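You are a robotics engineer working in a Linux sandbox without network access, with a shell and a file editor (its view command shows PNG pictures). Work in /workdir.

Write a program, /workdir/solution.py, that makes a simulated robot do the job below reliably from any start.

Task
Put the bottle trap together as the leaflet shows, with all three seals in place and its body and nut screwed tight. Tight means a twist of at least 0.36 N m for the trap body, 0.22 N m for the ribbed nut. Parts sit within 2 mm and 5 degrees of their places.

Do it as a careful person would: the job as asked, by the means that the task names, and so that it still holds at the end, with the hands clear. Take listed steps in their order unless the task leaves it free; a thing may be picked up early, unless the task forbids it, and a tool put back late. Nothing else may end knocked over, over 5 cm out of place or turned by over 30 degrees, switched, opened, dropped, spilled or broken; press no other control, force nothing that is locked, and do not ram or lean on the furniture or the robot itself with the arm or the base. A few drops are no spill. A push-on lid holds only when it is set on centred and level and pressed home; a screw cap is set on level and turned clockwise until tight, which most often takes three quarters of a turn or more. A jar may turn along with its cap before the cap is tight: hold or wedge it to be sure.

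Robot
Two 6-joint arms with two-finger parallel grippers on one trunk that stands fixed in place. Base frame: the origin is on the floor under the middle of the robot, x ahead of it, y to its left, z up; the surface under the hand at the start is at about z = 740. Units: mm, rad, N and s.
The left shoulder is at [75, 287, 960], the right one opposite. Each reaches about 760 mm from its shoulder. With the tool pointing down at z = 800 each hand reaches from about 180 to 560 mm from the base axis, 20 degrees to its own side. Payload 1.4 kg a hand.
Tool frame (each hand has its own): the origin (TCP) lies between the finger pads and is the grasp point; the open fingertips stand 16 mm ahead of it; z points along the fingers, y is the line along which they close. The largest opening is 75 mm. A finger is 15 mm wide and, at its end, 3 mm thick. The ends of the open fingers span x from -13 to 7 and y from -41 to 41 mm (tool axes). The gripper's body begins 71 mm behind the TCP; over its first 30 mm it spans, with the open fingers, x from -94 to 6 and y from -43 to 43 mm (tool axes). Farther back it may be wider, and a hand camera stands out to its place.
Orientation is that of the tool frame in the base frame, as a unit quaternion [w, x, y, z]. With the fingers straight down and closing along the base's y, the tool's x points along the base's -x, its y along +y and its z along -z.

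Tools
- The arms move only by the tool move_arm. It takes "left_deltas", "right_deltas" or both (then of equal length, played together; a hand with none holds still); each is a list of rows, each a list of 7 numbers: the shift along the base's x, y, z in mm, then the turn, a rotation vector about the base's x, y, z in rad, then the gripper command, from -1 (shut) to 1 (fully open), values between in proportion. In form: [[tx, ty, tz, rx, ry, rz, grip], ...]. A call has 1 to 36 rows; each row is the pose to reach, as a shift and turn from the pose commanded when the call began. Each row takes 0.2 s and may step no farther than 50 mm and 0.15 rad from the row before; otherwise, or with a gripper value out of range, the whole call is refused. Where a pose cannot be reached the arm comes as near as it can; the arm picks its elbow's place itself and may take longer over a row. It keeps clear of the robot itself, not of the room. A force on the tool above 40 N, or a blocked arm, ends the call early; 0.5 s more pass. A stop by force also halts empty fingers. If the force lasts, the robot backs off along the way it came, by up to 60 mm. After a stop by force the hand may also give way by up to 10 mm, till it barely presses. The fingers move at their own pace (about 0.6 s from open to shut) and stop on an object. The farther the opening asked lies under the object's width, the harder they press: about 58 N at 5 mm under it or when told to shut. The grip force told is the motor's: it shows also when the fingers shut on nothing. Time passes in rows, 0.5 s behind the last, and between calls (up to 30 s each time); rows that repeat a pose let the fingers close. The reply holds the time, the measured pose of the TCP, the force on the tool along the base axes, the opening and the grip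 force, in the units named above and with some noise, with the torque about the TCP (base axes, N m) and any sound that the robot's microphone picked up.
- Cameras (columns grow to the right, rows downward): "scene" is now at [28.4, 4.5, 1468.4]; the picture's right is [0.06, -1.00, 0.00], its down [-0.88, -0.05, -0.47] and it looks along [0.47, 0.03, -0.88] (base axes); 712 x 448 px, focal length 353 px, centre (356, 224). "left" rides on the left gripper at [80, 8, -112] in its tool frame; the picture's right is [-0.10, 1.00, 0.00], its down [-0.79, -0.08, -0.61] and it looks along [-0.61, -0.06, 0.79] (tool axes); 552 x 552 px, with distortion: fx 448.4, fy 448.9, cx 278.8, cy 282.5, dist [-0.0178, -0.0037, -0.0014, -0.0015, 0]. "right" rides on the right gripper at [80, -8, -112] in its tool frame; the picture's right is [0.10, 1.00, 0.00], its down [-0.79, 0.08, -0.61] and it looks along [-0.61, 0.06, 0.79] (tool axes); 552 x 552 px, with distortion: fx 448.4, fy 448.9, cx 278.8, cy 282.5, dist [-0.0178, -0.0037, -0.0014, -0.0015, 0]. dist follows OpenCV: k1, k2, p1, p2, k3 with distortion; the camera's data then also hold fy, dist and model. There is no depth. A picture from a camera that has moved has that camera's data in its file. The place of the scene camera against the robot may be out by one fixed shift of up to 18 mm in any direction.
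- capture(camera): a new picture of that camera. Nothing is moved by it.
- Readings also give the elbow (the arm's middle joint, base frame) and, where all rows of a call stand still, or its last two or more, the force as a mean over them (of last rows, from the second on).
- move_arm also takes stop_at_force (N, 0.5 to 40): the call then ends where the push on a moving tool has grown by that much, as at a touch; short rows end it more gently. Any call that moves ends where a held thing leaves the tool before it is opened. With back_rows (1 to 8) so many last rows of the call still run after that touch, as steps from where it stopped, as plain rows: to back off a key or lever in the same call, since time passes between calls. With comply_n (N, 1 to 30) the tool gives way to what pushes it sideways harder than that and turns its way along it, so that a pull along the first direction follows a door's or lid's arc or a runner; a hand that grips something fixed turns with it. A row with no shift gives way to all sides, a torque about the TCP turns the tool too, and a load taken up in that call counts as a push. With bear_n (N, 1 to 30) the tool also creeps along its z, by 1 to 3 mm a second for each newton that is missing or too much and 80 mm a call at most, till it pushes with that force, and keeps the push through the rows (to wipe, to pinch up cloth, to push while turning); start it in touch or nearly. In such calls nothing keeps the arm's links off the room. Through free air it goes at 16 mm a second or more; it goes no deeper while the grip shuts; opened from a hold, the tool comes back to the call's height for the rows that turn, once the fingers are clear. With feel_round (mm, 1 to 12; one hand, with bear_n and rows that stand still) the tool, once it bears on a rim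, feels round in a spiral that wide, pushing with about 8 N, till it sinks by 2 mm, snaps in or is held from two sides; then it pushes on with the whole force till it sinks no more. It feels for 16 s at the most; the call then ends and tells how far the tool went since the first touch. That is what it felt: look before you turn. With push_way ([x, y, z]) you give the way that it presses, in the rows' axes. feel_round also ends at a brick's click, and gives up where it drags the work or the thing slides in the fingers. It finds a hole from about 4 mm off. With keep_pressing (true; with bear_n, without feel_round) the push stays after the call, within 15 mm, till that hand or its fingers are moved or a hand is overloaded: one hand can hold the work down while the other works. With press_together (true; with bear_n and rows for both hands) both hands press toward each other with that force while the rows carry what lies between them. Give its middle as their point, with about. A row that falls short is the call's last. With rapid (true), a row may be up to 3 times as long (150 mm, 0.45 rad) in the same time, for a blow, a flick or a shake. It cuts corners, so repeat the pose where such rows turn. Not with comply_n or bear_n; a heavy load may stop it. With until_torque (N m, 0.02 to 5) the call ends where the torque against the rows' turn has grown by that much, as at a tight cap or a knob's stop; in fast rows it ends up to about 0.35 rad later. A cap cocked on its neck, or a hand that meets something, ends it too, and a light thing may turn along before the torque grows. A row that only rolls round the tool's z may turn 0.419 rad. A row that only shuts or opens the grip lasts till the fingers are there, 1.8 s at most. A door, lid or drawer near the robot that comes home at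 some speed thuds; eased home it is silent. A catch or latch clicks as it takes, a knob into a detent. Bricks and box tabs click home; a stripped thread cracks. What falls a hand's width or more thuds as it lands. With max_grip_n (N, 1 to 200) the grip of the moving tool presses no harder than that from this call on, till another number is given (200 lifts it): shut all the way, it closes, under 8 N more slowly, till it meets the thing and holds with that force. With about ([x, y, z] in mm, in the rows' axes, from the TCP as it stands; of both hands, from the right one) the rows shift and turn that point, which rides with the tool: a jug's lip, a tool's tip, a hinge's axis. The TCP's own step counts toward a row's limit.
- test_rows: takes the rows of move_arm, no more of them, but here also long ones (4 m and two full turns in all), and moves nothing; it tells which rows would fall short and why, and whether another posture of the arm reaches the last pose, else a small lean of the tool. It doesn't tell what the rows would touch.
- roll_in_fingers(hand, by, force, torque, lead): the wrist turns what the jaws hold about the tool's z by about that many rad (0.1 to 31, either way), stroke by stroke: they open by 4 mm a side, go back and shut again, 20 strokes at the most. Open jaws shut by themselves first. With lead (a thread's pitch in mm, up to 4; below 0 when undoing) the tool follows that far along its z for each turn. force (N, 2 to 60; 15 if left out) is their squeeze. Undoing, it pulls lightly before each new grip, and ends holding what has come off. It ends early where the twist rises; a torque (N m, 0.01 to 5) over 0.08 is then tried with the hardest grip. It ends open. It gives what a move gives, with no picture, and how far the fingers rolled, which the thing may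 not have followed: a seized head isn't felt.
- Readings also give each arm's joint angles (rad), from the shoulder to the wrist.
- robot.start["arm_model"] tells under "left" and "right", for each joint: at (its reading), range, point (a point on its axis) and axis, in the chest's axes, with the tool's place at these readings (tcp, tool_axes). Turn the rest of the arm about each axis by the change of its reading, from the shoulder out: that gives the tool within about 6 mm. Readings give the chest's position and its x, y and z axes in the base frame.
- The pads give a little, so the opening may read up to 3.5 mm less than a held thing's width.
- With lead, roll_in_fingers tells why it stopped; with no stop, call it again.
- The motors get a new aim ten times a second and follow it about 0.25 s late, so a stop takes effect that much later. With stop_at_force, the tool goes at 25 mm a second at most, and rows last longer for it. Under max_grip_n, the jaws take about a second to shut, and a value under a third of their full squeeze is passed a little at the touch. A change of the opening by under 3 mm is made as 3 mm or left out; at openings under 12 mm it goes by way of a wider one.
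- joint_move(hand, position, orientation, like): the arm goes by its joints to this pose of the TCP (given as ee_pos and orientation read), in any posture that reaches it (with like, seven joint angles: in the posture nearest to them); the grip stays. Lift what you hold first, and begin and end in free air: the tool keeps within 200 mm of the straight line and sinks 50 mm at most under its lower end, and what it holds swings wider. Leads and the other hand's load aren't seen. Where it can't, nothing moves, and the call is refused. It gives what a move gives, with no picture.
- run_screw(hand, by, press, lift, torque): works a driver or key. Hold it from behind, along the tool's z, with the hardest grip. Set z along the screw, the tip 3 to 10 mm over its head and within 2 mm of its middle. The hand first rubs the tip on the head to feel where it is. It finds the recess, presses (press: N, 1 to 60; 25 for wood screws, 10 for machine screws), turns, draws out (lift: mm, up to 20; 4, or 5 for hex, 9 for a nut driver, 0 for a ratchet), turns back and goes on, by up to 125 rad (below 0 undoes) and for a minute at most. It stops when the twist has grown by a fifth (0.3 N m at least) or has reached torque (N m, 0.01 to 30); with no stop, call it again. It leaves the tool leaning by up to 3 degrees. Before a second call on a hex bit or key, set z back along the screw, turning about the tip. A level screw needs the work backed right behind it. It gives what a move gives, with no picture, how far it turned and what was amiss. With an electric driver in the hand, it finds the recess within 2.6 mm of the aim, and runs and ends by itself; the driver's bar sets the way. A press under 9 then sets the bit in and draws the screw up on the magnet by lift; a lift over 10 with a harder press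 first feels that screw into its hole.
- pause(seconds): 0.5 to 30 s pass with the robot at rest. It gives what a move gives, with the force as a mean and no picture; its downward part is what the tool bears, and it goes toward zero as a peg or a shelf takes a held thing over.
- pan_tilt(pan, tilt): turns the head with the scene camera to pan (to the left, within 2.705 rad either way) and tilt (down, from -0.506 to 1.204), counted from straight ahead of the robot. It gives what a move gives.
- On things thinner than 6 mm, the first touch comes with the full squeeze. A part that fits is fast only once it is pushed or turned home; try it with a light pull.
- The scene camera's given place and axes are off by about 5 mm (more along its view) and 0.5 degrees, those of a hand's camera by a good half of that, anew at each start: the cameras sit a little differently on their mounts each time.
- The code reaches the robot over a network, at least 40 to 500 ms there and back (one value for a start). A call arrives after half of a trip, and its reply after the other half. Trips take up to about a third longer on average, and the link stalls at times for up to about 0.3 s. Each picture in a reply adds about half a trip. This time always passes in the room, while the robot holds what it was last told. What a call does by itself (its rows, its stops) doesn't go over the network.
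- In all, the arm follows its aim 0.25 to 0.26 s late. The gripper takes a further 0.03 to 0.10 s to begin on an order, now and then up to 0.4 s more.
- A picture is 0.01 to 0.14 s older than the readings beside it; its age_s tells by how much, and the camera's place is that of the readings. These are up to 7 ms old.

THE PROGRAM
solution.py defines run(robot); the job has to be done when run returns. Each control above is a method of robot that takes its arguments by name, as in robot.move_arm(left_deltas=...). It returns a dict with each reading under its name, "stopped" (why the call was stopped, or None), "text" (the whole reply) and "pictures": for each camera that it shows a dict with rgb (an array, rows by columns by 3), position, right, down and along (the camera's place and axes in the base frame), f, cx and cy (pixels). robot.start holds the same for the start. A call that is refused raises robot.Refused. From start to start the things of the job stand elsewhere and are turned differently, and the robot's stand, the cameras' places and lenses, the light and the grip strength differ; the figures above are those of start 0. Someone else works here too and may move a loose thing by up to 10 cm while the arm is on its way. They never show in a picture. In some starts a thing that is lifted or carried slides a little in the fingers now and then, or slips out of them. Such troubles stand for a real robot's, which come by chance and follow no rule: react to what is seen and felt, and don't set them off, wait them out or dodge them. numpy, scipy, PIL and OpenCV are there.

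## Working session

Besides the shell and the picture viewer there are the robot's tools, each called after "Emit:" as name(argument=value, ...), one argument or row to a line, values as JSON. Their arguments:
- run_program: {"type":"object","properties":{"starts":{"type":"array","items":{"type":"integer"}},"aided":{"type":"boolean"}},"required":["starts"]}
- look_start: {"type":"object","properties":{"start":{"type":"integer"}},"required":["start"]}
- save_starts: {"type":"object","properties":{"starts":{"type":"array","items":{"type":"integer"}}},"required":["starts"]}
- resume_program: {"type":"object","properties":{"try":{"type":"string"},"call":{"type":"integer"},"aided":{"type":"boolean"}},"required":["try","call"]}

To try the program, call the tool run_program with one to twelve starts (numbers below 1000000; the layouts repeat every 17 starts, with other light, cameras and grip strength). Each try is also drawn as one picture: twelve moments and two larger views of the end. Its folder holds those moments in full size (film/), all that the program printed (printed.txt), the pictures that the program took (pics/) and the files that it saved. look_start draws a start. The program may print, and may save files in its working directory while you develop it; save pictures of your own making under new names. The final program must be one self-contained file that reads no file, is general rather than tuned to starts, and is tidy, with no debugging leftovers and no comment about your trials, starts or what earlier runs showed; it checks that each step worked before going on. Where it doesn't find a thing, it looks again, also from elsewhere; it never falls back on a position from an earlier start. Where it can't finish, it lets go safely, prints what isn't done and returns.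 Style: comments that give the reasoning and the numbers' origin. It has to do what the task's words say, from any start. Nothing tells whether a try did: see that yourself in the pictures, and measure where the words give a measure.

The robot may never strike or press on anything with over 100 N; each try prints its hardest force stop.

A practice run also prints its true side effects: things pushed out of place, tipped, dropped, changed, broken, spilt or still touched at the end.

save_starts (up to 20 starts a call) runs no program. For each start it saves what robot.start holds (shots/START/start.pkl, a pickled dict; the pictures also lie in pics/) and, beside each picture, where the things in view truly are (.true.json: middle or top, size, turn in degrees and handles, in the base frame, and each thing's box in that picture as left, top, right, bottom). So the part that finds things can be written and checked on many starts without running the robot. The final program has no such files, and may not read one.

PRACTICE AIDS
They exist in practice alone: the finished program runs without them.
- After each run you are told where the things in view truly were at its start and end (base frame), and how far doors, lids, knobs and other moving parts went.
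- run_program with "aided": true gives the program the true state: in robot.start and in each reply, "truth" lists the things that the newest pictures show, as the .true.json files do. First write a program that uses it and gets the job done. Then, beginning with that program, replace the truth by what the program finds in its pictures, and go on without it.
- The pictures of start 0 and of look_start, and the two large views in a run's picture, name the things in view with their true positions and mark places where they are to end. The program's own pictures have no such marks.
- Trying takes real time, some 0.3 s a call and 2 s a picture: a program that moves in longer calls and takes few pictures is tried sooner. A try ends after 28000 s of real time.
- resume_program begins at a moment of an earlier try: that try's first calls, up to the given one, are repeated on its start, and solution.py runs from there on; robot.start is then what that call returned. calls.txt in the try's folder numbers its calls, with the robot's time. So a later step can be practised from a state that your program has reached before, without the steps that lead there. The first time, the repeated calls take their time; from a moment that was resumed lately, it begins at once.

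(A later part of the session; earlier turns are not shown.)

Emit:
run_program(
  starts=[0,1,2,3,4,5,6,7,8,9,10,11],
  aided=true,
)

```text
start 0: the program ran to its end; ended at 24 s after 16 calls; force stops 0; side effects: none; picture: runs/008_start0/film.png
truly, at the start (base frame, mm): trap cup middle [447.0, -210.0, 777.0], turned -107.0 degrees; cup seal middle [374.0, 176.0, 761.0], turned -85.0 degrees; dip tube middle [522.0, 172.0, 798.0], turned 132.0 degrees; cone washer middle [394.0, -44.0, 763.0], turned -85.0 degrees; inlet pipe middle [275.0, -123.0, 760.0], turned -79.0 degrees; flat washer middle [403.0, -133.0, 761.0], turned -85.0 degrees; trap body middle [364.0, 268.0, 776.0], turned 84.0 degrees; ribbed nut middle [590.0, -41.0, 757.0], turned -166.0 degrees; trap parts board middle [434.0, 66.0, 752.0], turned -85.0 degrees
truly, at the end (base frame, mm): trap cup middle [447.0, -210.0, 777.0], turned -107.0 degrees; cup seal middle [374.0, 176.0, 761.0], turned -85.0 degrees; dip tube middle [522.0, 172.0, 798.0], turned 132.0 degrees; cone washer middle [394.0, -44.0, 763.0], turned -85.0 degrees; inlet pipe middle [275.0, -123.0, 760.0], turned -79.0 degrees; flat washer middle [403.0, -133.0, 761.0], turned -85.0 degrees; trap body middle [364.0, 268.0, 776.0], turned 84.0 degrees; ribbed nut middle [590.0, -41.0, 757.0], turned -166.0 degrees; trap parts board middle [434.0, 66.0, 752.0], turned -85.0 degrees; trap leaflet middle [762.0, 113.0, 873.0], turned -93.0 degrees
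[3 4/5] board [440.6  59.7 750. ] {'name': 'trap parts board', 'centre': [434.0, 66.0, 752.0], 'size': [560.0, 270.0, 24.0], 'yaw': -85.0, 'tilt': 0, 'foot_top_z': [740.0, 764.0], 'n': 3} leaf [-30.8 234.5  -9.5  -1.3   0.1  -8.9]
[5 7/8] right [ 314.  -186.2  958.8] [ -0.    0.4 -10. ] [-0.4  0.3  0.   0.8 -1.3 -2.7] [[-1.7 -2.2 -2.8 -2.3 -2.7 -2.1]
 [ 1.1  3.   2.6  1.3  2.2  1.9]]
[7 10/11] right [ 476.1 -153.6  962.9] [ 0.9  1.9 -9.8] [-0.3 -0.1  0.4  1.1 -1.6 -2.6] [[-1.5 -2.2 -4.3 -2.3 -2.1 -2.1]
 [ 1.1  4.1  2.6  1.9  2.2  2. ]]
[10 17/19] left [430.7  48.5 929.6] [ 5.2  3.5 -7.8] [-0.6  0.3  0.1  1.1 -1.2 -1.6] [[-1.4 -3.9 -1.2 -2.2 -2.2 -2.4]
 [ 1.4  2.5  2.7  2.2  1.2  2.2]]
[12 19/21] left [294.4  55.2 962.3] [ 2.4  2.4 -9.4] [-0.5  0.5  0.3  1.5 -1.2 -1.1] [[-1.4 -4.1 -1.2 -2.2 -2.4 -2.4]
 [ 1.4  2.5  2.4  2.5  1.2  2.2]]
[14 22/26] left [298.8 231.2 965.7] [ 0.2  3.2 -9.5] [-0.4 -0.   0.4  1.4 -2.1 -0.9] [[-1.7 -5.  -1.2 -2.  -1.6 -2.4]
 [ 1.4  2.5  3.2  2.5  1.2  1.4]]
[16 24/28] left [428.7 251.1 951.7] [ 2.1  3.3 -9.2] [-0.3 -0.2  0.7  1.5 -2.3 -0.5] [[-1.7 -5.  -0.8 -2.  -1.6 -2.5]
 [ 1.4  1.9  3.2  2.5  1.2  1.4]]

start 1: the program ran to its end; ended at 26 s after 15 calls; force stops 0; side effects: none; picture: runs/008_start1/film.png
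truly, at the start (base frame, mm): trap cup middle [474.0, -28.0, 777.0], turned -57.0 degrees; cup seal middle [283.0, 85.0, 761.0], turned -84.0 degrees; dip tube middle [234.0, -38.0, 798.0], turned 170.0 degrees; cone washer middle [307.0, -134.0, 763.0], turned -84.0 degrees; inlet pipe middle [436.0, -248.0, 791.0], turned -157.0 degrees; flat washer middle [317.0, -224.0, 761.0], turned -84.0 degrees; trap body middle [404.0, 124.0, 779.0], turned -63.0 degrees; ribbed nut middle [264.0, -293.0, 759.0], turned 14.0 degrees; trap parts board middle [345.0, -24.0, 752.0], turned -84.0 degrees; trap leaflet middle [673.0, -15.0, 873.0], turned -83.0 degrees
truly, at the end (base frame, mm): trap cup middle [474.0, -28.0, 777.0], turned -57.0 degrees; cup seal middle [283.0, 85.0, 761.0], turned -84.0 degrees; dip tube middle [234.0, -38.0, 798.0], turned 170.0 degrees; cone washer middle [307.0, -134.0, 763.0], turned -84.0 degrees; inlet pipe middle [436.0, -248.0, 791.0], turned -157.0 degrees; flat washer middle [317.0, -224.0, 761.0], turned -84.0 degrees; trap body middle [404.0, 124.0, 779.0], turned -63.0 degrees; ribbed nut middle [264.0, -293.0, 759.0], turned 14.0 degrees; trap parts board middle [345.0, -24.0, 752.0], turned -84.0 degrees; trap leaflet middle [673.0, -15.0, 873.0], turned -83.0 degrees
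[3 5/7] board [356.7 -19.4 750. ] {'name': 'trap parts board', 'centre': [345.0, -24.0, 752.0], 'size': [560.0, 270.0, 24.0], 'yaw': -84.0, 'tilt': 0, 'foot_top_z': [740.0, 764.0], 'n': 3} leaf [ 26.4 244.7 -10.    0.8  -0.   -0.2]
[5 8/11] right [ 240.5 -272.3  956.1] [-0.1  1.9 -9.8] [ 0.6  0.4 -0.1  0.2  1.  -3.1] [[-1.6 -2.3 -3.  -2.3 -2.2 -2.3]
 [ 1.6  3.5  2.1  2.1  0.9  2.2]]
[7 11/15] right [ 400.5 -243.1  959.7] [ 0.9  1.9 -9.8] [-0.1  0.2  0.2  1.1  1.2 -4.6] [[-1.6 -2.3 -3.3 -1.2 -1.6 -2.3]
 [ 1.2  3.5  2.1  2.1  0.9  1.9]]
[9 15/18] right [378.4 -31.8 957.6] [ 1.   1.9 -9.8] [-0.1  0.1  0.4  1.5  1.6 -4.7] [[-1.6 -2.3 -4.3  0.  -1.6 -2.3]
 [ 0.8  4.2  2.1  2.1  0.8  1.5]]
[11 18/22] right [239.  -29.1 964.6] [-1.7  0.7 -9.8] [-0.1  0.3  0.5  1.5  1.4 -4.8] [[-1.6 -2.3 -4.3  0.  -1.3 -2.3]
 [ 1.2  4.2  1.6  2.3  0.8  1.6]]
[13 22/25] left [225.4 197.3 963. ] [-1.4 -1.5 -9.8] [ 0.1  0.4 -0.2  0.3  2.2 -0.9] [[-1.4 -3.2 -3.  -1.9 -1.6 -2.4]
 [ 2.   3.5  2.6  1.5  0.5  2.5]]
[15 25/28] left [346.7 207.6 959.2] [ 0.8 -2.  -9.8] [ 0.5  0.1  0.1  0.8  1.9 -0.1] [[-1.5 -3.2 -2.2 -2.6 -1.3 -2.1]
 [ 2.   3.   2.6  1.5  0.5  2.5]]

start 2: the program ran to its end; ended at 25 s after 16 calls; force stops 0; side effects: none; picture: runs/008_start2/film.png
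truly, at the start (base frame, mm): trap cup middle [295.0, 143.0, 777.0], turned -113.0 degrees; cup seal middle [317.0, 254.0, 761.0], turned -96.0 degrees; dip tube middle [405.0, 174.0, 798.0], turned 169.0 degrees; cone washer middle [294.0, 35.0, 763.0], turned -96.0 degrees; inlet pipe middle [392.0, -138.0, 791.0], turned 28.0 degrees; flat washer middle [285.0, -54.0, 761.0], turned -96.0 degrees; trap body middle [491.0, 130.0, 773.0], turned -67.0 degrees; ribbed nut middle [370.0, 330.0, 759.0], turned -31.0 degrees; trap parts board middle [355.0, 135.0, 752.0], turned -96.0 degrees; trap leaflet middle [683.0, 97.0, 873.0], turned -83.0 degrees
truly, at the end (base frame, mm): trap cup middle [295.0, 143.0, 777.0], turned -113.0 degrees; cup seal middle [317.0, 254.0, 761.0], turned -96.0 degrees; dip tube middle [405.0, 174.0, 798.0], turned 169.0 degrees; cone washer middle [294.0, 35.0, 763.0], turned -96.0 degrees; inlet pipe middle [392.0, -138.0, 791.0], turned 28.0 degrees; flat washer middle [285.0, -54.0, 761.0], turned -96.0 degrees; trap body middle [491.0, 130.0, 773.0], turned -67.0 degrees; ribbed nut middle [370.0, 330.0, 759.0], turned -31.0 degrees; trap parts board middle [355.0, 135.0, 752.0], turned -96.0 degrees; trap leaflet middle [683.0, 97.0, 873.0], turned -83.0 degrees
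[3 4/5] board [353.8 132.1 750. ] {'name': 'trap parts board', 'centre': [355.0, 135.0, 752.0], 'size': [560.0, 270.0, 24.0], 'yaw': -96.0, 'tilt': 0, 'foot_top_z': [740.0, 764.0], 'n': 3} leaf [ 24.1 234.4  -9.3  -1.9  -0.2  12.9]
[5 10/10] right [216.4 -80.  958.1] [ 1.3 -2.2 -9.7] [-0.3  0.2  0.2  0.2  0.6  3.6] [[-1.5 -3.3 -3.  -2.4 -2.1 -2. ]
 [ 1.3  3.5  2.5  2.2  1.5  2.2]]
[7 12/13] right [329.2 -55.8 944.5] [ 3.9 -3.7 -8.4] [-0.2  0.3  0.6  0.4  0.8  3.3] [[-1.9 -3.3 -1.9 -2.5 -2.1 -2. ]
 [ 1.3  3.4  2.5  2.2  2.2  1.8]]
[10 18/19] left [390.2 161.7 961.2] [-0.5 -2.2 -9.7] [-0.1  0.5  0.   1.9 -1.4 -1.1] [[-1.6 -3.5 -2.3 -2.4 -3.1 -2.6]
 [ 1.5  3.3  3.3  1.1  2.2  2. ]]
[12 20/21] left [241.9 164.4 967.2] [-2.  -1.2 -9.7] [-0.2  0.5  0.4  2.2 -1.4 -1.3] [[-1.6 -3.8 -2.3 -2.4 -3.1 -2.6]
 [ 1.2  3.3  3.5  0.6  2.2  1.3]]
[14 23/25] left [264.  330.5 972.6] [-1.3  1.8 -9.7] [-0.4 -0.1  0.7  2.6 -2.3 -1.8] [[-1.8 -2.8 -2.3 -2.4 -3.1 -3. ]
 [ 1.2  3.3  2.9  0.7  2.3  1.3]]
[16 25/28] left [396.2 317.3 962.2] [ 0.8  2.  -9.8] [-0.4 -0.2  0.8  2.7 -2.3 -1.6] [[-1.8 -2.8 -2.2 -2.4 -3.1 -3. ]
 [ 1.7  3.2  2.9  0.7  1.7  1.4]]

start 3: the program ran to its end; ended at 22 s after 15 calls; force stops 0; side effects: none; picture: runs/008_start3/film.png
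truly, at the start (base frame, mm): trap cup middle [441.0, 15.0, 777.0], turned 102.0 degrees; cup seal middle [346.0, 175.0, 761.0], turned -90.0 degrees; dip tube middle [580.0, 266.0, 757.0], turned -88.0 degrees; cone washer middle [346.0, -45.0, 763.0], turned -90.0 degrees; inlet pipe middle [204.0, -35.0, 755.0], turned 90.0 degrees; flat washer middle [346.0, -135.0, 761.0], turned -90.0 degrees; trap body middle [544.0, 108.0, 773.0], turned -18.0 degrees; ribbed nut middle [529.0, 15.0, 759.0], turned 58.0 degrees; trap parts board middle [396.0, 60.0, 752.0], turned -90.0 degrees; trap leaflet middle [717.0, 108.0, 873.0], turned -94.0 degrees
truly, at the end (base frame, mm): trap cup middle [441.0, 15.0, 777.0], turned 102.0 degrees; cup seal middle [346.0, 175.0, 761.0], turned -90.0 degrees; dip tube middle [580.0, 266.0, 757.0], turned -88.0 degrees; cone washer middle [346.0, -45.0, 763.0], turned -90.0 degrees; inlet pipe middle [204.0, -35.0, 755.0], turned 90.0 degrees; flat washer middle [346.0, -135.0, 761.0], turned -90.0 degrees; trap body middle [544.0, 108.0, 773.0], turned -18.0 degrees; ribbed nut middle [529.0, 15.0, 759.0], turned 58.0 degrees; trap parts board middle [396.0, 60.0, 752.0], turned -90.0 degrees; trap leaflet middle [717.0, 108.0, 873.0], turned -94.0 degrees
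[3 4/6] board [384.3  59.8 750. ] {'name': 'trap parts board', 'centre': [396.0, 60.0, 752.0], 'size': [560.0, 270.0, 24.0], 'yaw': -90.0, 'tilt': 0, 'foot_top_z': [740.0, 764.0], 'n': 3} leaf [-54.7 240.1  -9.9   1.1   0.   -3.6]
[5 7/9] right [ 267.3 -170.6  967. ] [-2.   1.7 -9.6] [-0.3  0.4  0.3  2.7  0.2  2.5] [[-1.3 -2.8 -2.5 -2.4 -2.3 -1.2]
 [ 1.6  2.9  3.1  1.2  0.5  2.2]]
[7 10/12] right [ 402.  -160.3  961.3] [ 0.8  2.  -9.8] [ 0.  -0.   0.6  3.4 -0.1  3.4] [[-0.9 -2.8 -2.5 -2.1 -2.3 -0.9]
 [ 1.6  3.2  3.1  1.2  0.8  2.2]]
[9 13/16] left [398.8  83.4 951.5] [ 0.7 -1.8 -9.8] [-0.  -0.1  0.4  0.8  0.6  0.9] [[-1.  -3.8 -2.7 -2.2 -2.  -2.1]
 [ 1.5  3.6  3.7  1.6  2.2  1.7]]
[11 16/20] left [266.5  78.9 967.1] [-1.3 -1.9 -9.7] [ 0.  -0.1  0.2  0.6  0.7  1. ] [[-1.  -3.7 -2.7 -2.2 -2.7 -2.1]
 [ 1.2  3.6  3.6  1.3  2.2  1.5]]
[13 19/23] left [276.6 277.5 966. ] [-0.4 -2.3 -9.7] [ 0.3 -0.4  0.3  0.8  0.3  1.6] [[-1.  -3.4 -2.7 -2.2 -2.7 -2.6]
 [ 1.2  3.6  3.8  1.5  1.8  1.5]]
[15 21/26] left [400.8 296.9 950.8] [ 2.1 -3.3 -9.2] [ 0.2 -0.5  0.5  0.7  0.1  1.5] [[-1.  -3.4 -1.7 -2.9 -2.6 -2.6]
 [ 1.2  2.7  3.8  1.5  1.8  1.8]]

start 4: the program ran to its end; ended at 26 s after 16 calls; force stops 0; side effects: none; picture: runs/008_start4/film.png
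truly, at the start (base frame, mm): trap cup middle [513.0, 58.0, 777.0], turned -72.0 degrees; cup seal middle [410.0, 199.0, 761.0], turned -94.0 degrees; dip tube middle [583.0, 277.0, 798.0], turned -157.0 degrees; cone washer middle [394.0, -21.0, 763.0], turned -94.0 degrees; inlet pipe middle [360.0, 66.0, 791.0], turned -160.0 degrees; flat washer middle [387.0, -110.0, 761.0], turned -94.0 degrees; trap body middle [391.0, 322.0, 776.0], turned 107.0 degrees; ribbed nut middle [316.0, -46.0, 759.0], turned 156.0 degrees; trap parts board middle [451.0, 81.0, 752.0], turned -94.0 degrees
truly, at the end (base frame, mm): trap cup middle [513.0, 58.0, 777.0], turned -72.0 degrees; cup seal middle [410.0, 199.0, 761.0], turned -94.0 degrees; dip tube middle [583.0, 277.0, 798.0], turned -157.0 degrees; cone washer middle [394.0, -21.0, 763.0], turned -94.0 degrees; inlet pipe middle [360.0, 66.0, 791.0], turned -160.0 degrees; flat washer middle [387.0, -110.0, 761.0], turned -94.0 degrees; trap body middle [391.0, 322.0, 776.0], turned 107.0 degrees; ribbed nut middle [316.0, -46.0, 759.0], turned 156.0 degrees; trap parts board middle [451.0, 81.0, 752.0], turned -94.0 degrees; trap leaflet middle [746.0, -41.0, 873.0], turned -95.0 degrees
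[3 4/5] board [462.4  66.8 750. ] {'name': 'trap parts board', 'centre': [451.0, 81.0, 752.0], 'size': [560.0, 270.0, 24.0], 'yaw': -94.0, 'tilt': 0, 'foot_top_z': [740.0, 764.0], 'n': 3} leaf [ 98.1 220.8  -9.9   1.3  -0.   -1. ]
[5 7/9] right [ 310.7 -163.5  965.1] [  0.8   0.3 -10. ] [-0.6 -0.1 -0.  -1.6  0.9  0.8] [[-3.3 -3.6 -1.2 -3.3 -2.4 -3.4]
 [ 0.5  2.6  3.5  2.2  2.2  1.5]]
[7 11/13] right [ 444.1 -115.4  949.5] [ 3.8 -3.8 -8.4] [-0.6 -0.2 -0.2 -1.7  0.6  1. ] [[-3.3 -3.6 -1.3 -3.3 -2.4 -4. ]
 [ 0.5  2.3  3.5  1.   2.6  1.5]]
[10 19/19] left [457.2  32.  938.1] [ 5.8  3.2 -7.5] [ 0.1  0.2 -0.3 -1.1  0.4  2.3] [[-1.4 -2.4 -4.3 -1.1 -1.9 -2.4]
 [ 1.8  4.2  2.2  1.8  2.2  2.2]]
[12 21/21] left [311.7  70.  961.6] [ 3.2  2.8 -9. ] [ 0.   0.3 -0.4 -1.2  0.8  2.3] [[-1.4 -1.6 -4.3 -1.1 -1.4 -2.4]
 [ 2.   4.2  0.7  2.5  2.2  2.4]]
[14 24/24] left [343.8 257.8 962.9] [ 2.   3.8 -9.1] [-0.  -0.1 -0.1 -1.3  0.2  1.9] [[-1.7 -2.1 -4.3 -1.9 -1.4 -3.3]
 [ 2.   4.2  1.6  2.5  1.8  2.4]]
[16 26/27] left [480.2 247.1 948.6] [ 3.9  3.8 -8.4] [ 0.1 -0.3  0.  -1.1  0.1  2.2] [[-1.5 -2.1 -3.4 -2.7 -1.4 -2.9]
 [ 2.   4.   1.6  2.5  2.   2.4]]

start 5: the program ran to its end; ended at 20 s after 15 calls; force stops 0; side effects: none; picture: runs/008_start5/film.png
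truly, at the start (base frame, mm): trap cup middle [516.0, -108.0, 777.0], turned 129.0 degrees; cup seal middle [356.0, 74.0, 761.0], turned -87.0 degrees; dip tube middle [473.0, 304.0, 757.0], turned 3.0 degrees; cone washer middle [366.0, -146.0, 763.0], turned -87.0 degrees; inlet pipe middle [322.0, -51.0, 791.0], turned 99.0 degrees; flat washer middle [370.0, -236.0, 761.0], turned -87.0 degrees; trap body middle [480.0, 129.0, 777.0], turned -89.0 degrees; ribbed nut middle [510.0, -272.0, 759.0], turned -132.0 degrees; trap parts board middle [411.0, -39.0, 752.0], turned -87.0 degrees
truly, at the end (base frame, mm): trap cup middle [516.0, -108.0, 777.0], turned 129.0 degrees; cup seal middle [356.0, 74.0, 761.0], turned -87.0 degrees; dip tube middle [473.0, 304.0, 757.0], turned 3.0 degrees; cone washer middle [366.0, -146.0, 763.0], turned -87.0 degrees; inlet pipe middle [322.0, -51.0, 791.0], turned 99.0 degrees; flat washer middle [370.0, -236.0, 761.0], turned -87.0 degrees; trap body middle [480.0, 129.0, 777.0], turned -89.0 degrees; ribbed nut middle [510.0, -272.0, 759.0], turned -132.0 degrees; trap parts board middle [411.0, -39.0, 752.0], turned -87.0 degrees; trap leaflet middle [718.0, -28.0, 873.0], turned -99.0 degrees
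[3 4/5] board [414.3 -19.4 750. ] {'name': 'trap parts board', 'centre': [411.0, -39.0, 752.0], 'size': [560.0, 270.0, 24.0], 'yaw': -87.0, 'tilt': 0, 'foot_top_z': [740.0, 764.0], 'n': 3} leaf [-12.6 225.6  -9.8   1.1  -0.1 -11. ]
[5 7/7] right [ 273.8 -220.3  959.6] [  0.1  -0.1 -10. ] [ 0.7  0.5 -0.2  1.  -0.2 -0.9] [[-1.5 -2.7 -3.  -2.9 -1.5 -2.2]
 [ 1.8  3.6  2.7  2.6  2.3  2.3]]
[7 9/10] right [ 444.1 -247.5  962.2] [ 0.9  1.9 -9.8] [ 0.5  0.1  0.   1.6 -0.3 -1.4] [[-1.2 -2.7 -3.5 -2.9 -1.5 -2.2]
 [ 1.8  4.2  2.7  2.2  2.3  1.9]]
[9 12/13] right [443.6 -43.3 956. ] [ 1.   1.8 -9.8] [ 0.1 -0.3  0.3  2.1 -0.4 -2.5] [[-1.2 -2.7 -3.8 -1.9 -1.5 -2.2]
 [ 2.2  4.3  2.7  2.2  2.4  2.2]]
[11 14/16] right [291.1 -45.8 964.4] [-1.3  1.8 -9.7] [ 0.1 -0.   0.3  2.1 -0.3 -2.4] [[-1.2 -2.7 -3.8 -1.9 -1.7 -2.2]
 [ 1.4  4.3  2.   2.   2.4  1.5]]
[13 17/18] left [290.5 201.4 967.3] [-1.2 -1.8 -9.8] [-0.5 -0.2  0.1 -0.3  0.7 -0.4] [[-2.  -2.9 -3.5 -1.3 -2.4 -2.4]
 [ 1.2  4.   1.6  2.2  0.5  1.8]]
[15 19/20] left [424.9 192.7 957.6] [ 0.7 -2.  -9.8] [ 0.1 -0.2 -0.1 -0.4  0.4  0.8] [[-1.3 -2.9 -1.9 -2.5 -2.4 -1.9]
 [ 1.2  2.6  1.6  2.2  1.   1.8]]

start 6: the program ran to its end; ended at 20 s after 15 calls; force stops 0; side effects: none; picture: runs/008_start6/film.png
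truly, at the start (base frame, mm): trap cup middle [468.0, 1.0, 777.0], turned 92.0 degrees; cup seal middle [404.0, 85.0, 761.0], turned -93.0 degrees; dip tube middle [518.0, -247.0, 798.0], turned -139.0 degrees; cone washer middle [394.0, -135.0, 763.0], turned -93.0 degrees; inlet pipe middle [323.0, -19.0, 791.0], turned -172.0 degrees; flat washer middle [390.0, -224.0, 761.0], turned -93.0 degrees; trap body middle [538.0, 268.0, 770.0], turned 147.0 degrees; ribbed nut middle [592.0, 1.0, 758.0], turned -165.0 degrees; trap parts board middle [449.0, -32.0, 752.0], turned -93.0 degrees
truly, at the end (base frame, mm): trap cup middle [468.0, 1.0, 777.0], turned 92.0 degrees; cup seal middle [404.0, 85.0, 761.0], turned -93.0 degrees; dip tube middle [518.0, -247.0, 798.0], turned -139.0 degrees; cone washer middle [394.0, -135.0, 763.0], turned -93.0 degrees; inlet pipe middle [323.0, -19.0, 791.0], turned -172.0 degrees; flat washer middle [390.0, -224.0, 761.0], turned -93.0 degrees; trap body middle [538.0, 268.0, 770.0], turned 147.0 degrees; ribbed nut middle [592.0, 1.0, 758.0], turned -165.0 degrees; trap parts board middle [449.0, -32.0, 752.0], turned -93.0 degrees; trap leaflet middle [748.0, 2.0, 873.0], turned -94.0 degrees
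[3 4/5] board [449.7 -40.5 750. ] {'name': 'trap parts board', 'centre': [449.0, -32.0, 752.0], 'size': [560.0, 270.0, 24.0], 'yaw': -93.0, 'tilt': 0, 'foot_top_z': [740.0, 764.0], 'n': 3} leaf [-48.5 198.4  -9.2  -1.5   0.   -1. ]
[5 6/7] right [ 295.9 -254.4  955. ] [  0.7   0.1 -10. ] [-0.4 -0.3 -0.  -1.   0.3 -0.9] [[-1.7 -2.9 -3.  -2.7 -1.7 -2.7]
 [ 0.7  3.4  2.3  2.2  1.2  1.4]]
[7 10/11] right [ 459.6 -271.8  945.8] [ 2.   3.4 -9.2] [ 0.3 -0.6 -0.  -0.9  0.5  0.5] [[-1.1 -2.9 -2.9 -2.7 -1.5 -2.7]
 [ 0.7  3.1  2.3  2.2  1.2  1.8]]
[9 12/13] right [467.1 -67.8 945.1] [ 2.1  3.3 -9.2] [ 0.  -1.   0.2 -0.6  0.1  0. ] [[-1.1 -2.9 -1.9 -3.4 -1.5 -2.7]
 [ 0.3  2.8  2.3  2.2  1.4  1.8]]
[11 14/17] right [323.9 -39.4 959.7] [-0.5  2.2 -9.7] [ 0.1 -0.6  0.2 -0.7 -0.1  0.2] [[-1.1 -2.5 -1.9 -3.4 -1.5 -2.7]
 [ 0.2  2.8  1.7  1.8  1.3  1.2]]
[13 17/20] left [313.8 196.  955.3] [  0.2  -0.2 -10. ] [ 0.1  0.1 -0.   0.5 -0.3  0.1] [[-1.4 -3.6 -2.7 -2.5 -1.8 -2.1]
 [ 0.7  2.9  3.7  1.2  0.9  1.5]]
[15 20/23] left [487.2 187.6 953.7] [ 1.  -1.9 -9.8] [-0.   0.  -0.1  0.7 -0.5 -0.3] [[-1.6 -3.6 -4.1 -2.5 -2.2 -2.1]
 [ 0.7  3.7  3.7  2.5  0.9  1.5]]

start 7: the program ran to its end; ended at 24 s after 15 calls; force stops 0; side effects: none; picture: runs/008_start7/film.png
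truly, at the start (base frame, mm): trap cup middle [548.0, 113.0, 774.0], turned -171.0 degrees; cup seal middle [349.0, 75.0, 761.0], turned -92.0 degrees; dip tube middle [208.0, -95.0, 755.0], turned -81.0 degrees; cone washer middle [342.0, -145.0, 763.0], turned -92.0 degrees; inlet pipe middle [444.0, 9.0, 791.0], turned 50.0 degrees; flat washer middle [339.0, -235.0, 761.0], turned -92.0 degrees; trap body middle [471.0, 225.0, 775.0], turned 20.0 degrees; ribbed nut middle [535.0, -88.0, 758.0], turned -38.0 degrees; trap parts board middle [395.0, -42.0, 752.0], turned -92.0 degrees
truly, at the end (base frame, mm): trap cup middle [548.0, 113.0, 774.0], turned -171.0 degrees; cup seal middle [349.0, 75.0, 761.0], turned -92.0 degrees; dip tube middle [208.0, -95.0, 755.0], turned -81.0 degrees; cone washer middle [342.0, -145.0, 763.0], turned -92.0 degrees; inlet pipe middle [444.0, 9.0, 791.0], turned 50.0 degrees; flat washer middle [339.0, -235.0, 761.0], turned -92.0 degrees; trap body middle [471.0, 225.0, 775.0], turned 20.0 degrees; ribbed nut middle [535.0, -88.0, 758.0], turned -38.0 degrees; trap parts board middle [395.0, -42.0, 752.0], turned -92.0 degrees; trap leaflet middle [715.0, -39.0, 873.0], turned -96.0 degrees
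[3 4/5] board [399.2 -47.7 750. ] {'name': 'trap parts board', 'centre': [395.0, -42.0, 752.0], 'size': [560.0, 270.0, 24.0], 'yaw': -92.0, 'tilt': 0, 'foot_top_z': [740.0, 764.0], 'n': 3} leaf [-14.9 228.9  -9.7  -0.4   0.1  -0.9]
[5 7/8] right [ 245.1 -257.6  960.7] [  0.5  -0.1 -10. ] [-0.1  0.1 -0.1 -0.   1.1 -1.6] [[-1.  -2.7 -3.  -1.9 -2.3 -1.4]
 [-0.1  3.5  1.9  2.2  2.2  1.3]]
[7 10/12] right [ 416.7 -270.9  961.4] [ 0.9  2.  -9.8] [ 0.2 -0.4  0.2  0.4  1.  -0.9] [[-1.5 -2.7 -4.6 -1.1 -2.3 -1.4]
 [-0.1  4.8  1.9  2.2  2.2  1.5]]
[9 14/15] right [428.7 -69.5 957.5] [ 0.9  1.8 -9.8] [-0.  -0.5  0.4  0.5  0.8 -1.5] [[-1.5 -2.7 -3.4 -1.8 -2.3 -1.4]
 [-0.   4.2  1.9  2.2  1.4  1.6]]
[11 17/18] right [282.3 -59.  965.9] [-1.3  1.9 -9.7] [-0.  -0.   0.3  0.6  0.8 -1.5] [[-1.5 -3.5 -3.4 -1.8 -2.  -1.4]
 [ 0.4  4.2  2.2  2.6  1.4  2.1]]
[13 20/23] left [297.8 182.5 964.7] [-1.4 -1.7 -9.8] [ 0.3  0.2 -0.1  0.2  1.1 -0.6] [[-1.7 -2.7 -2.3 -2.8 -2.1 -2.8]
 [ 2.3  3.1  2.2  2.3  0.7  2.7]]
[15 23/27] left [427.2 176.  956.9] [ 0.9 -2.  -9.8] [ 0.3  0.1 -0.1  0.5  0.9 -0.7] [[-1.8 -2.7 -1.3 -2.7 -2.1 -2.5]
 [ 2.3  2.5  2.2  2.3  1.3  2.7]]

start 8: the program ran to its end; ended at 24 s after 15 calls; force stops 0; side effects: none; picture: runs/008_start8/film.png
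truly, at the start (base frame, mm): trap cup middle [406.0, 152.0, 777.0], turned -68.0 degrees; cup seal middle [284.0, 5.0, 761.0], turned -90.0 degrees; dip tube middle [212.0, -100.0, 798.0], turned 176.0 degrees; cone washer middle [284.0, -215.0, 763.0], turned -90.0 degrees; inlet pipe middle [206.0, -242.0, 791.0], turned -5.0 degrees; flat washer middle [284.0, -305.0, 761.0], turned -90.0 degrees; trap body middle [471.0, -53.0, 775.0], turned -118.0 degrees; ribbed nut middle [418.0, -184.0, 759.0], turned 122.0 degrees; trap parts board middle [334.0, -110.0, 752.0], turned -90.0 degrees; trap leaflet middle [649.0, -115.0, 873.0], turned -91.0 degrees
truly, at the end (base frame, mm): trap cup middle [406.0, 152.0, 777.0], turned -68.0 degrees; cup seal middle [284.0, 5.0, 761.0], turned -90.0 degrees; dip tube middle [212.0, -100.0, 798.0], turned 176.0 degrees; cone washer middle [284.0, -215.0, 763.0], turned -90.0 degrees; inlet pipe middle [206.0, -242.0, 791.0], turned -5.0 degrees; flat washer middle [284.0, -305.0, 761.0], turned -90.0 degrees; trap body middle [471.0, -53.0, 775.0], turned -118.0 degrees; ribbed nut middle [418.0, -184.0, 759.0], turned 122.0 degrees; trap parts board middle [334.0, -110.0, 752.0], turned -90.0 degrees; trap leaflet middle [649.0, -115.0, 873.0], turned -91.0 degrees
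[3 4/6] board [ 336.6 -121.7  750. ] {'name': 'trap parts board', 'centre': [334.0, -110.0, 752.0], 'size': [560.0, 270.0, 24.0], 'yaw': -90.0, 'tilt': 0, 'foot_top_z': [740.0, 764.0], 'n': 3} leaf [  3.8 218.3  -9.3  -2.    0.   -0.6]
[5 8/10] right [ 232.  -328.   962.8] [-0.2 -2.5 -9.7] [-0.  -0.1  0.  -0.7  1.7 -3.2] [[-1.3 -2.3 -3.  -2.  -2.2 -1.5]
 [ 1.7  3.5  2.9  1.9  1.5  2.2]]
[7 10/13] right [ 353.4 -296.   948.3] [ 2.1 -3.3 -9.2] [ 0.1 -0.2  0.2 -0.4  1.7 -3.1] [[-1.3 -2.3 -3.4 -1.7 -2.2 -1.5]
 [ 1.7  3.3  2.9  1.9  2.1  1.8]]
[9 14/17] right [362.9 -86.9 950.6] [ 3.8 -3.4 -8.6] [ 0.1  0.2  0.1 -0.3  1.5 -3.1] [[-1.3 -2.3 -2.6 -1.7 -2.2 -2.5]
 [ 1.2  2.9  2.9  1.1  2.2  1.8]]
[11 17/20] right [ 214.2 -122.1  960.9] [ 1.3 -2.  -9.7] [ 0.   0.1  0.2 -0.4  1.6 -3.2] [[-1.3 -2.8 -2.6 -1.7 -1.9 -2.5]
 [ 1.6  2.9  2.9  1.3  2.2  1.8]]
[13 20/24] left [245.6 109.  962.7] [-2.1 -0.8 -9.7] [-0.   0.6 -0.3  1.2  1.6  4.5] [[-2.5 -4.  -3.3 -2.1 -2.1 -2.2]
 [ 2.   3.7  3.2  2.1  1.2  2.9]]
[15 23/29] left [357.7 113.2 956.9] [ 0.8 -1.9 -9.8] [-0.2  0.5 -0.   1.6  1.2  4.1] [[-2.5 -3.8 -3.3 -2.6 -2.  -2.2]
 [ 2.5  3.7  2.8  2.1  1.2  3.1]]

start 9: the program ran to its end; ended at 23 s after 15 calls; force stops 0; side effects: none; picture: runs/008_start9/film.png
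truly, at the start (base frame, mm): trap cup middle [518.0, 172.0, 777.0], turned 156.0 degrees; cup seal middle [371.0, 85.0, 761.0], turned -84.0 degrees; dip tube middle [399.0, 20.0, 798.0], turned -100.0 degrees; cone washer middle [392.0, -135.0, 763.0], turned -84.0 degrees; inlet pipe middle [524.0, -272.0, 791.0], turned -16.0 degrees; flat washer middle [400.0, -224.0, 761.0], turned -84.0 degrees; trap body middle [380.0, 222.0, 776.0], turned 125.0 degrees; ribbed nut middle [560.0, -89.0, 759.0], turned 81.0 degrees; trap parts board middle [431.0, -25.0, 752.0], turned -84.0 degrees
truly, at the end (base frame, mm): trap cup middle [518.0, 172.0, 777.0], turned 156.0 degrees; cup seal middle [371.0, 85.0, 761.0], turned -84.0 degrees; dip tube middle [399.0, 20.0, 798.0], turned -100.0 degrees; cone washer middle [392.0, -135.0, 763.0], turned -84.0 degrees; inlet pipe middle [524.0, -272.0, 791.0], turned -16.0 degrees; flat washer middle [400.0, -224.0, 761.0], turned -84.0 degrees; trap body middle [380.0, 222.0, 776.0], turned 125.0 degrees; trap parts board middle [431.0, -25.0, 752.0], turned -84.0 degrees
[3 4/6] board [434.1 -17.9 750. ] {'name': 'trap parts board', 'centre': [431.0, -25.0, 752.0], 'size': [560.0, 270.0, 24.0], 'yaw': -84.0, 'tilt': 0, 'foot_top_z': [740.0, 764.0], 'n': 3} leaf [ 57.7 269.7 -10.    1.2  -0.1 -14.7]
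[5 7/9] right [ 302.7 -231.5  958. ] [  0.   -0.4 -10. ] [ 0.3  0.5 -0.   1.7  1.4  0.1] [[-1.5 -3.9 -2.6 -1.9 -1.9 -2.2]
 [ 0.9  3.2  3.2  1.6  2.2  2.4]]
[7 10/13] right [ 467.  -247.7  955.2] [ 2.1  3.3 -9.2] [0.5 0.4 0.1 2.  1.4 0.6] [[-1.3 -3.9 -1.5 -2.6 -2.3 -2.2]
 [ 0.9  2.9  3.2  1.6  2.2  2.9]]
[9 14/17] right [450.3 -47.8 947.5] [ 2.2  3.1 -9.3] [ 0.   0.6  0.5  2.6  1.7 -0.5] [[-1.3 -3.9 -1.5 -3.5 -2.3 -2.2]
 [ 1.3  2.6  2.6  1.6  2.1  2.8]]
[11 16/20] right [307.3 -40.6 965.9] [-0.6  2.4 -9.7] [ 0.   0.   0.6  2.6  1.6 -0.5] [[-1.3 -4.  -1.5 -3.5 -2.4 -2.2]
 [ 1.7  2.6  2.3  1.4  2.1  2.8]]
[13 19/24] left [304.3 197.3 966.4] [-1.3 -1.8 -9.8] [-0.3 -0.  -0.   0.2  0.9  2.2] [[-1.6 -3.5 -2.6 -2.2 -2.9 -2.6]
 [ 1.3  3.   2.6  2.8  2.2  2.5]]
[15 22/28] left [432.6 202.5 956.7] [ 0.8 -2.  -9.8] [ 0.4 -0.1 -0.2  0.2  0.9  3.9] [[-1.3 -3.5 -2.8 -2.  -2.9 -2.3]
 [ 1.3  3.1  2.6  2.8  2.1  2.5]]

start 10: the program ran to its end; ended at 24 s after 15 calls; force stops 0; side effects: none; picture: runs/008_start10/film.png
truly, at the start (base frame, mm): trap cup middle [413.0, -181.0, 774.0], turned 49.0 degrees; cup seal middle [321.0, 223.0, 761.0], turned -86.0 degrees; dip tube middle [307.0, 104.0, 798.0], turned 127.0 degrees; cone washer middle [337.0, 4.0, 763.0], turned -86.0 degrees; inlet pipe middle [483.0, 144.0, 791.0], turned 12.0 degrees; flat washer middle [344.0, -86.0, 761.0], turned -86.0 degrees; trap body middle [453.0, 325.0, 776.0], turned -171.0 degrees; ribbed nut middle [385.0, 89.0, 759.0], turned -100.0 degrees; trap parts board middle [379.0, 112.0, 752.0], turned -86.0 degrees
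truly, at the end (base frame, mm): trap cup middle [413.0, -181.0, 774.0], turned 49.0 degrees; cup seal middle [321.0, 223.0, 761.0], turned -86.0 degrees; dip tube middle [307.0, 104.0, 798.0], turned 127.0 degrees; cone washer middle [337.0, 4.0, 763.0], turned -86.0 degrees; inlet pipe middle [483.0, 144.0, 791.0], turned 12.0 degrees; flat washer middle [344.0, -86.0, 761.0], turned -86.0 degrees; trap body middle [453.0, 325.0, 776.0], turned -171.0 degrees; ribbed nut middle [385.0, 89.0, 759.0], turned -100.0 degrees; trap parts board middle [379.0, 112.0, 752.0], turned -86.0 degrees; trap leaflet middle [735.0, 127.0, 873.0], turned -93.0 degrees
[3 4/5] board [381.  111.2 750. ] {'name': 'trap parts board', 'centre': [379.0, 112.0, 752.0], 'size': [560.0, 270.0, 24.0], 'yaw': -86.0, 'tilt': 0, 'foot_top_z': [740.0, 764.0], 'n': 3} leaf [ -2.  257.7  -9.3  -1.7   0.1  -8.4]
[5 8/8] right [ 291.3 -122.4  965.3] [-1.6  1.9 -9.7] [-0.5  0.3  0.   1.  -0.5  2.4] [[-1.3 -3.  -2.4 -2.7 -2.6 -2. ]
 [ 1.2  3.1  2.9  2.2  2.2  2.2]]
[7 10/10] right [ 416.6 -101.2  955. ] [ 0.8  2.  -9.8] [-0.1 -0.   0.2  1.2 -1.   3.3] [[-0.7 -3.  -2.6 -1.8 -2.6 -1.5]
 [ 1.2  3.   2.9  2.2  2.5  2.2]]
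[9 14/13] left [404.1 138.9 955.9] [ 1.  -1.5 -9.8] [-0.1  0.1  0.1  0.2  2.3  3.1] [[-2.1 -3.1 -3.5 -1.  -3.3 -2.8]
 [ 1.4  3.4  1.9  3.   2.2  2.5]]
[11 17/16] left [256.8 123.3 972.9] [-1.3 -1.9 -9.7] [ 0.3 -0.1  0.  -0.1  3.   3.8] [[-2.1 -2.8 -3.5 -1.  -3.5 -2.8]
 [ 0.8  3.4  1.9  2.2  2.2  2.4]]
[13 20/21] left [236.8 324.5 970.5] [ 1.4 -3.1 -9.4] [ 0.3 -0.5  0.3  0.1  2.6  4. ] [[-2.2 -2.1 -3.5 -1.  -3.4 -2.1]
 [ 0.8  3.4  1.4  2.4  2.2  2.4]]
[15 23/23] left [361.3 359.2 949.9] [ 3.9 -3.9 -8.4] [ 0.3 -0.5  0.4 -0.1  2.5  4. ] [[-2.2 -2.1 -3.5 -1.  -3.1 -2.1]
 [ 1.2  2.5  1.4  2.4  2.2  3.3]]

start 11: the program ran to its end; ended at 32 s after 16 calls; force stops 0; side effects: none; picture: runs/008_start11/film.png
truly, at the start (base frame, mm): trap cup middle [558.0, 138.0, 777.0], turned -15.0 degrees; cup seal middle [438.0, 232.0, 761.0], turned -93.0 degrees; dip tube middle [587.0, 61.0, 798.0], turned 87.0 degrees; cone washer middle [425.0, 12.0, 763.0], turned -93.0 degrees; inlet pipe middle [358.0, -146.0, 791.0], turned 59.0 degrees; flat washer middle [420.0, -78.0, 761.0], turned -93.0 degrees; trap body middle [332.0, 168.0, 772.0], turned 82.0 degrees; ribbed nut middle [350.0, 262.0, 758.0], turned 106.0 degrees; trap parts board middle [481.0, 114.0, 752.0], turned -93.0 degrees
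truly, at the end (base frame, mm): trap cup middle [558.0, 138.0, 777.0], turned -15.0 degrees; cup seal middle [438.0, 232.0, 761.0], turned -93.0 degrees; dip tube middle [587.0, 61.0, 798.0], turned 87.0 degrees; cone washer middle [425.0, 12.0, 763.0], turned -93.0 degrees; inlet pipe middle [358.0, -146.0, 791.0], turned 59.0 degrees; flat washer middle [420.0, -78.0, 761.0], turned -93.0 degrees; trap body middle [332.0, 168.0, 772.0], turned 82.0 degrees; ribbed nut middle [350.0, 262.0, 758.0], turned 106.0 degrees; trap parts board middle [481.0, 114.0, 752.0], turned -93.0 degrees; trap leaflet middle [831.0, 61.0, 873.0], turned -87.0 degrees
[3 4/6] board [469.8 124.1 750. ] {'name': 'trap parts board', 'centre': [481.0, 114.0, 752.0], 'size': [560.0, 270.0, 24.0], 'yaw': -93.0, 'tilt': 0, 'foot_top_z': [740.0, 764.0], 'n': 3} leaf [ 40.8 271.2  -9.9   1.3   0.1   6.7]
[5 9/11] right [296.4 -86.5 956.8] [ 1.4 -1.5 -9.8] [ 0.2  0.1  0.2  0.5 -0.3  3. ] [[-1.8 -4.  -3.1 -0.4 -3.9 -2. ]
 [ 1.4  3.   2.8  2.2  1.8  2. ]]
[7 12/14] right [466.5 -91.6 956.4] [ 3.2 -2.2 -9.2] [ 0.5  0.   0.2  0.8 -0.4  3.7] [[-2.1 -4.  -4.7 -0.4 -3.9 -2.5]
 [ 1.4  3.9  2.8  2.3  1.4  2. ]]
[10 22/22] left [454.   97.8 940. ] [ 5.8  3.5 -7.4] [ 0.1 -0.2  0.4 -0.2  1.5  2.9] [[-2.1 -3.7 -1.3 -2.8 -2.2 -3.1]
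 [ 1.3  2.3  2.9  2.1  1.6  2.2]]
[12 25/26] left [316.7 100.  957.2] [ 3.8  3.3 -8.6] [ 0.1 -0.2  0.4 -0.2  1.5  2.9] [[-2.1 -3.4 -1.3 -2.8 -2.1 -3.1]
 [ 1.2  2.3  2.6  1.5  1.6  2.1]]
[14 28/30] left [353.9 303.2 961.1] [ 1.9  3.8 -9. ] [ 0.1 -0.2  0.5 -0.4  0.9  2.9] [[-2.3 -3.1 -1.3 -2.4 -2.4 -3.3]
 [ 1.2  2.3  1.8  1.5  1.6  2.1]]
[16 32/33] left [489.9 294.6 943.1] [ 3.8  3.9 -8.4] [ 0.2 -0.4  0.6 -0.3  1.   3.1] [[-2.2 -3.1 -1.5 -2.6 -2.4 -3. ]
 [ 1.2  1.9  1.8  1.5  1.6  2.1]]
```

```bash
cd /workdir; ls; ls src dev runs; wc -l src/*.py dev/*.py
```

```text
dev
pics
runs
shots
solution.py
src
start0
dev:
base0.py
base1.py
batch.pkl
batch.py
batch2.pkl
caminit.pkl
devlib.py
fake.py
kd.pkl
kin.py
kitfits.pkl
mk.sh
off.py
t1.py
t10.py
t11.py
t2.py
t3.py
t4.py
t5.py
t6.py
t7.py
t8.py
t9.py
vis0.py
x1.py

runs:
002_start1
003_start3
004_start1
005_start12
006_start12
007_start1
008_start0
008_start1
008_start10
008_start11
008_start2
008_start3
008_start4
008_start5
008_start6
008_start7
008_start8
008_start9

src:
a_head.py
b_shapes.py
c_vision.py
d_arm.py
e_world.py
f_rig.py
g_find.py
   92 src/a_head.py
  247 src/b_shapes.py
  205 src/c_vision.py
   84 src/d_arm.py
  186 src/e_world.py
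  245 src/f_rig.py
  161 src/g_find.py
   33 dev/base0.py
   83 dev/base1.py
   89 dev/batch.py
   26 dev/devlib.py
   24 dev/fake.py
   17 dev/kin.py
   35 dev/off.py
   12 dev/t1.py
   18 dev/t10.py
   12 dev/t11.py
   24 dev/t2.py
   28 dev/t3.py
   45 dev/t4.py
   14 dev/t5.py
   33 dev/t6.py
   11 dev/t7.py
   17 dev/t8.py
   14 dev/t9.py
   23 dev/vis0.py
    7 dev/x1.py
 1785 total
```

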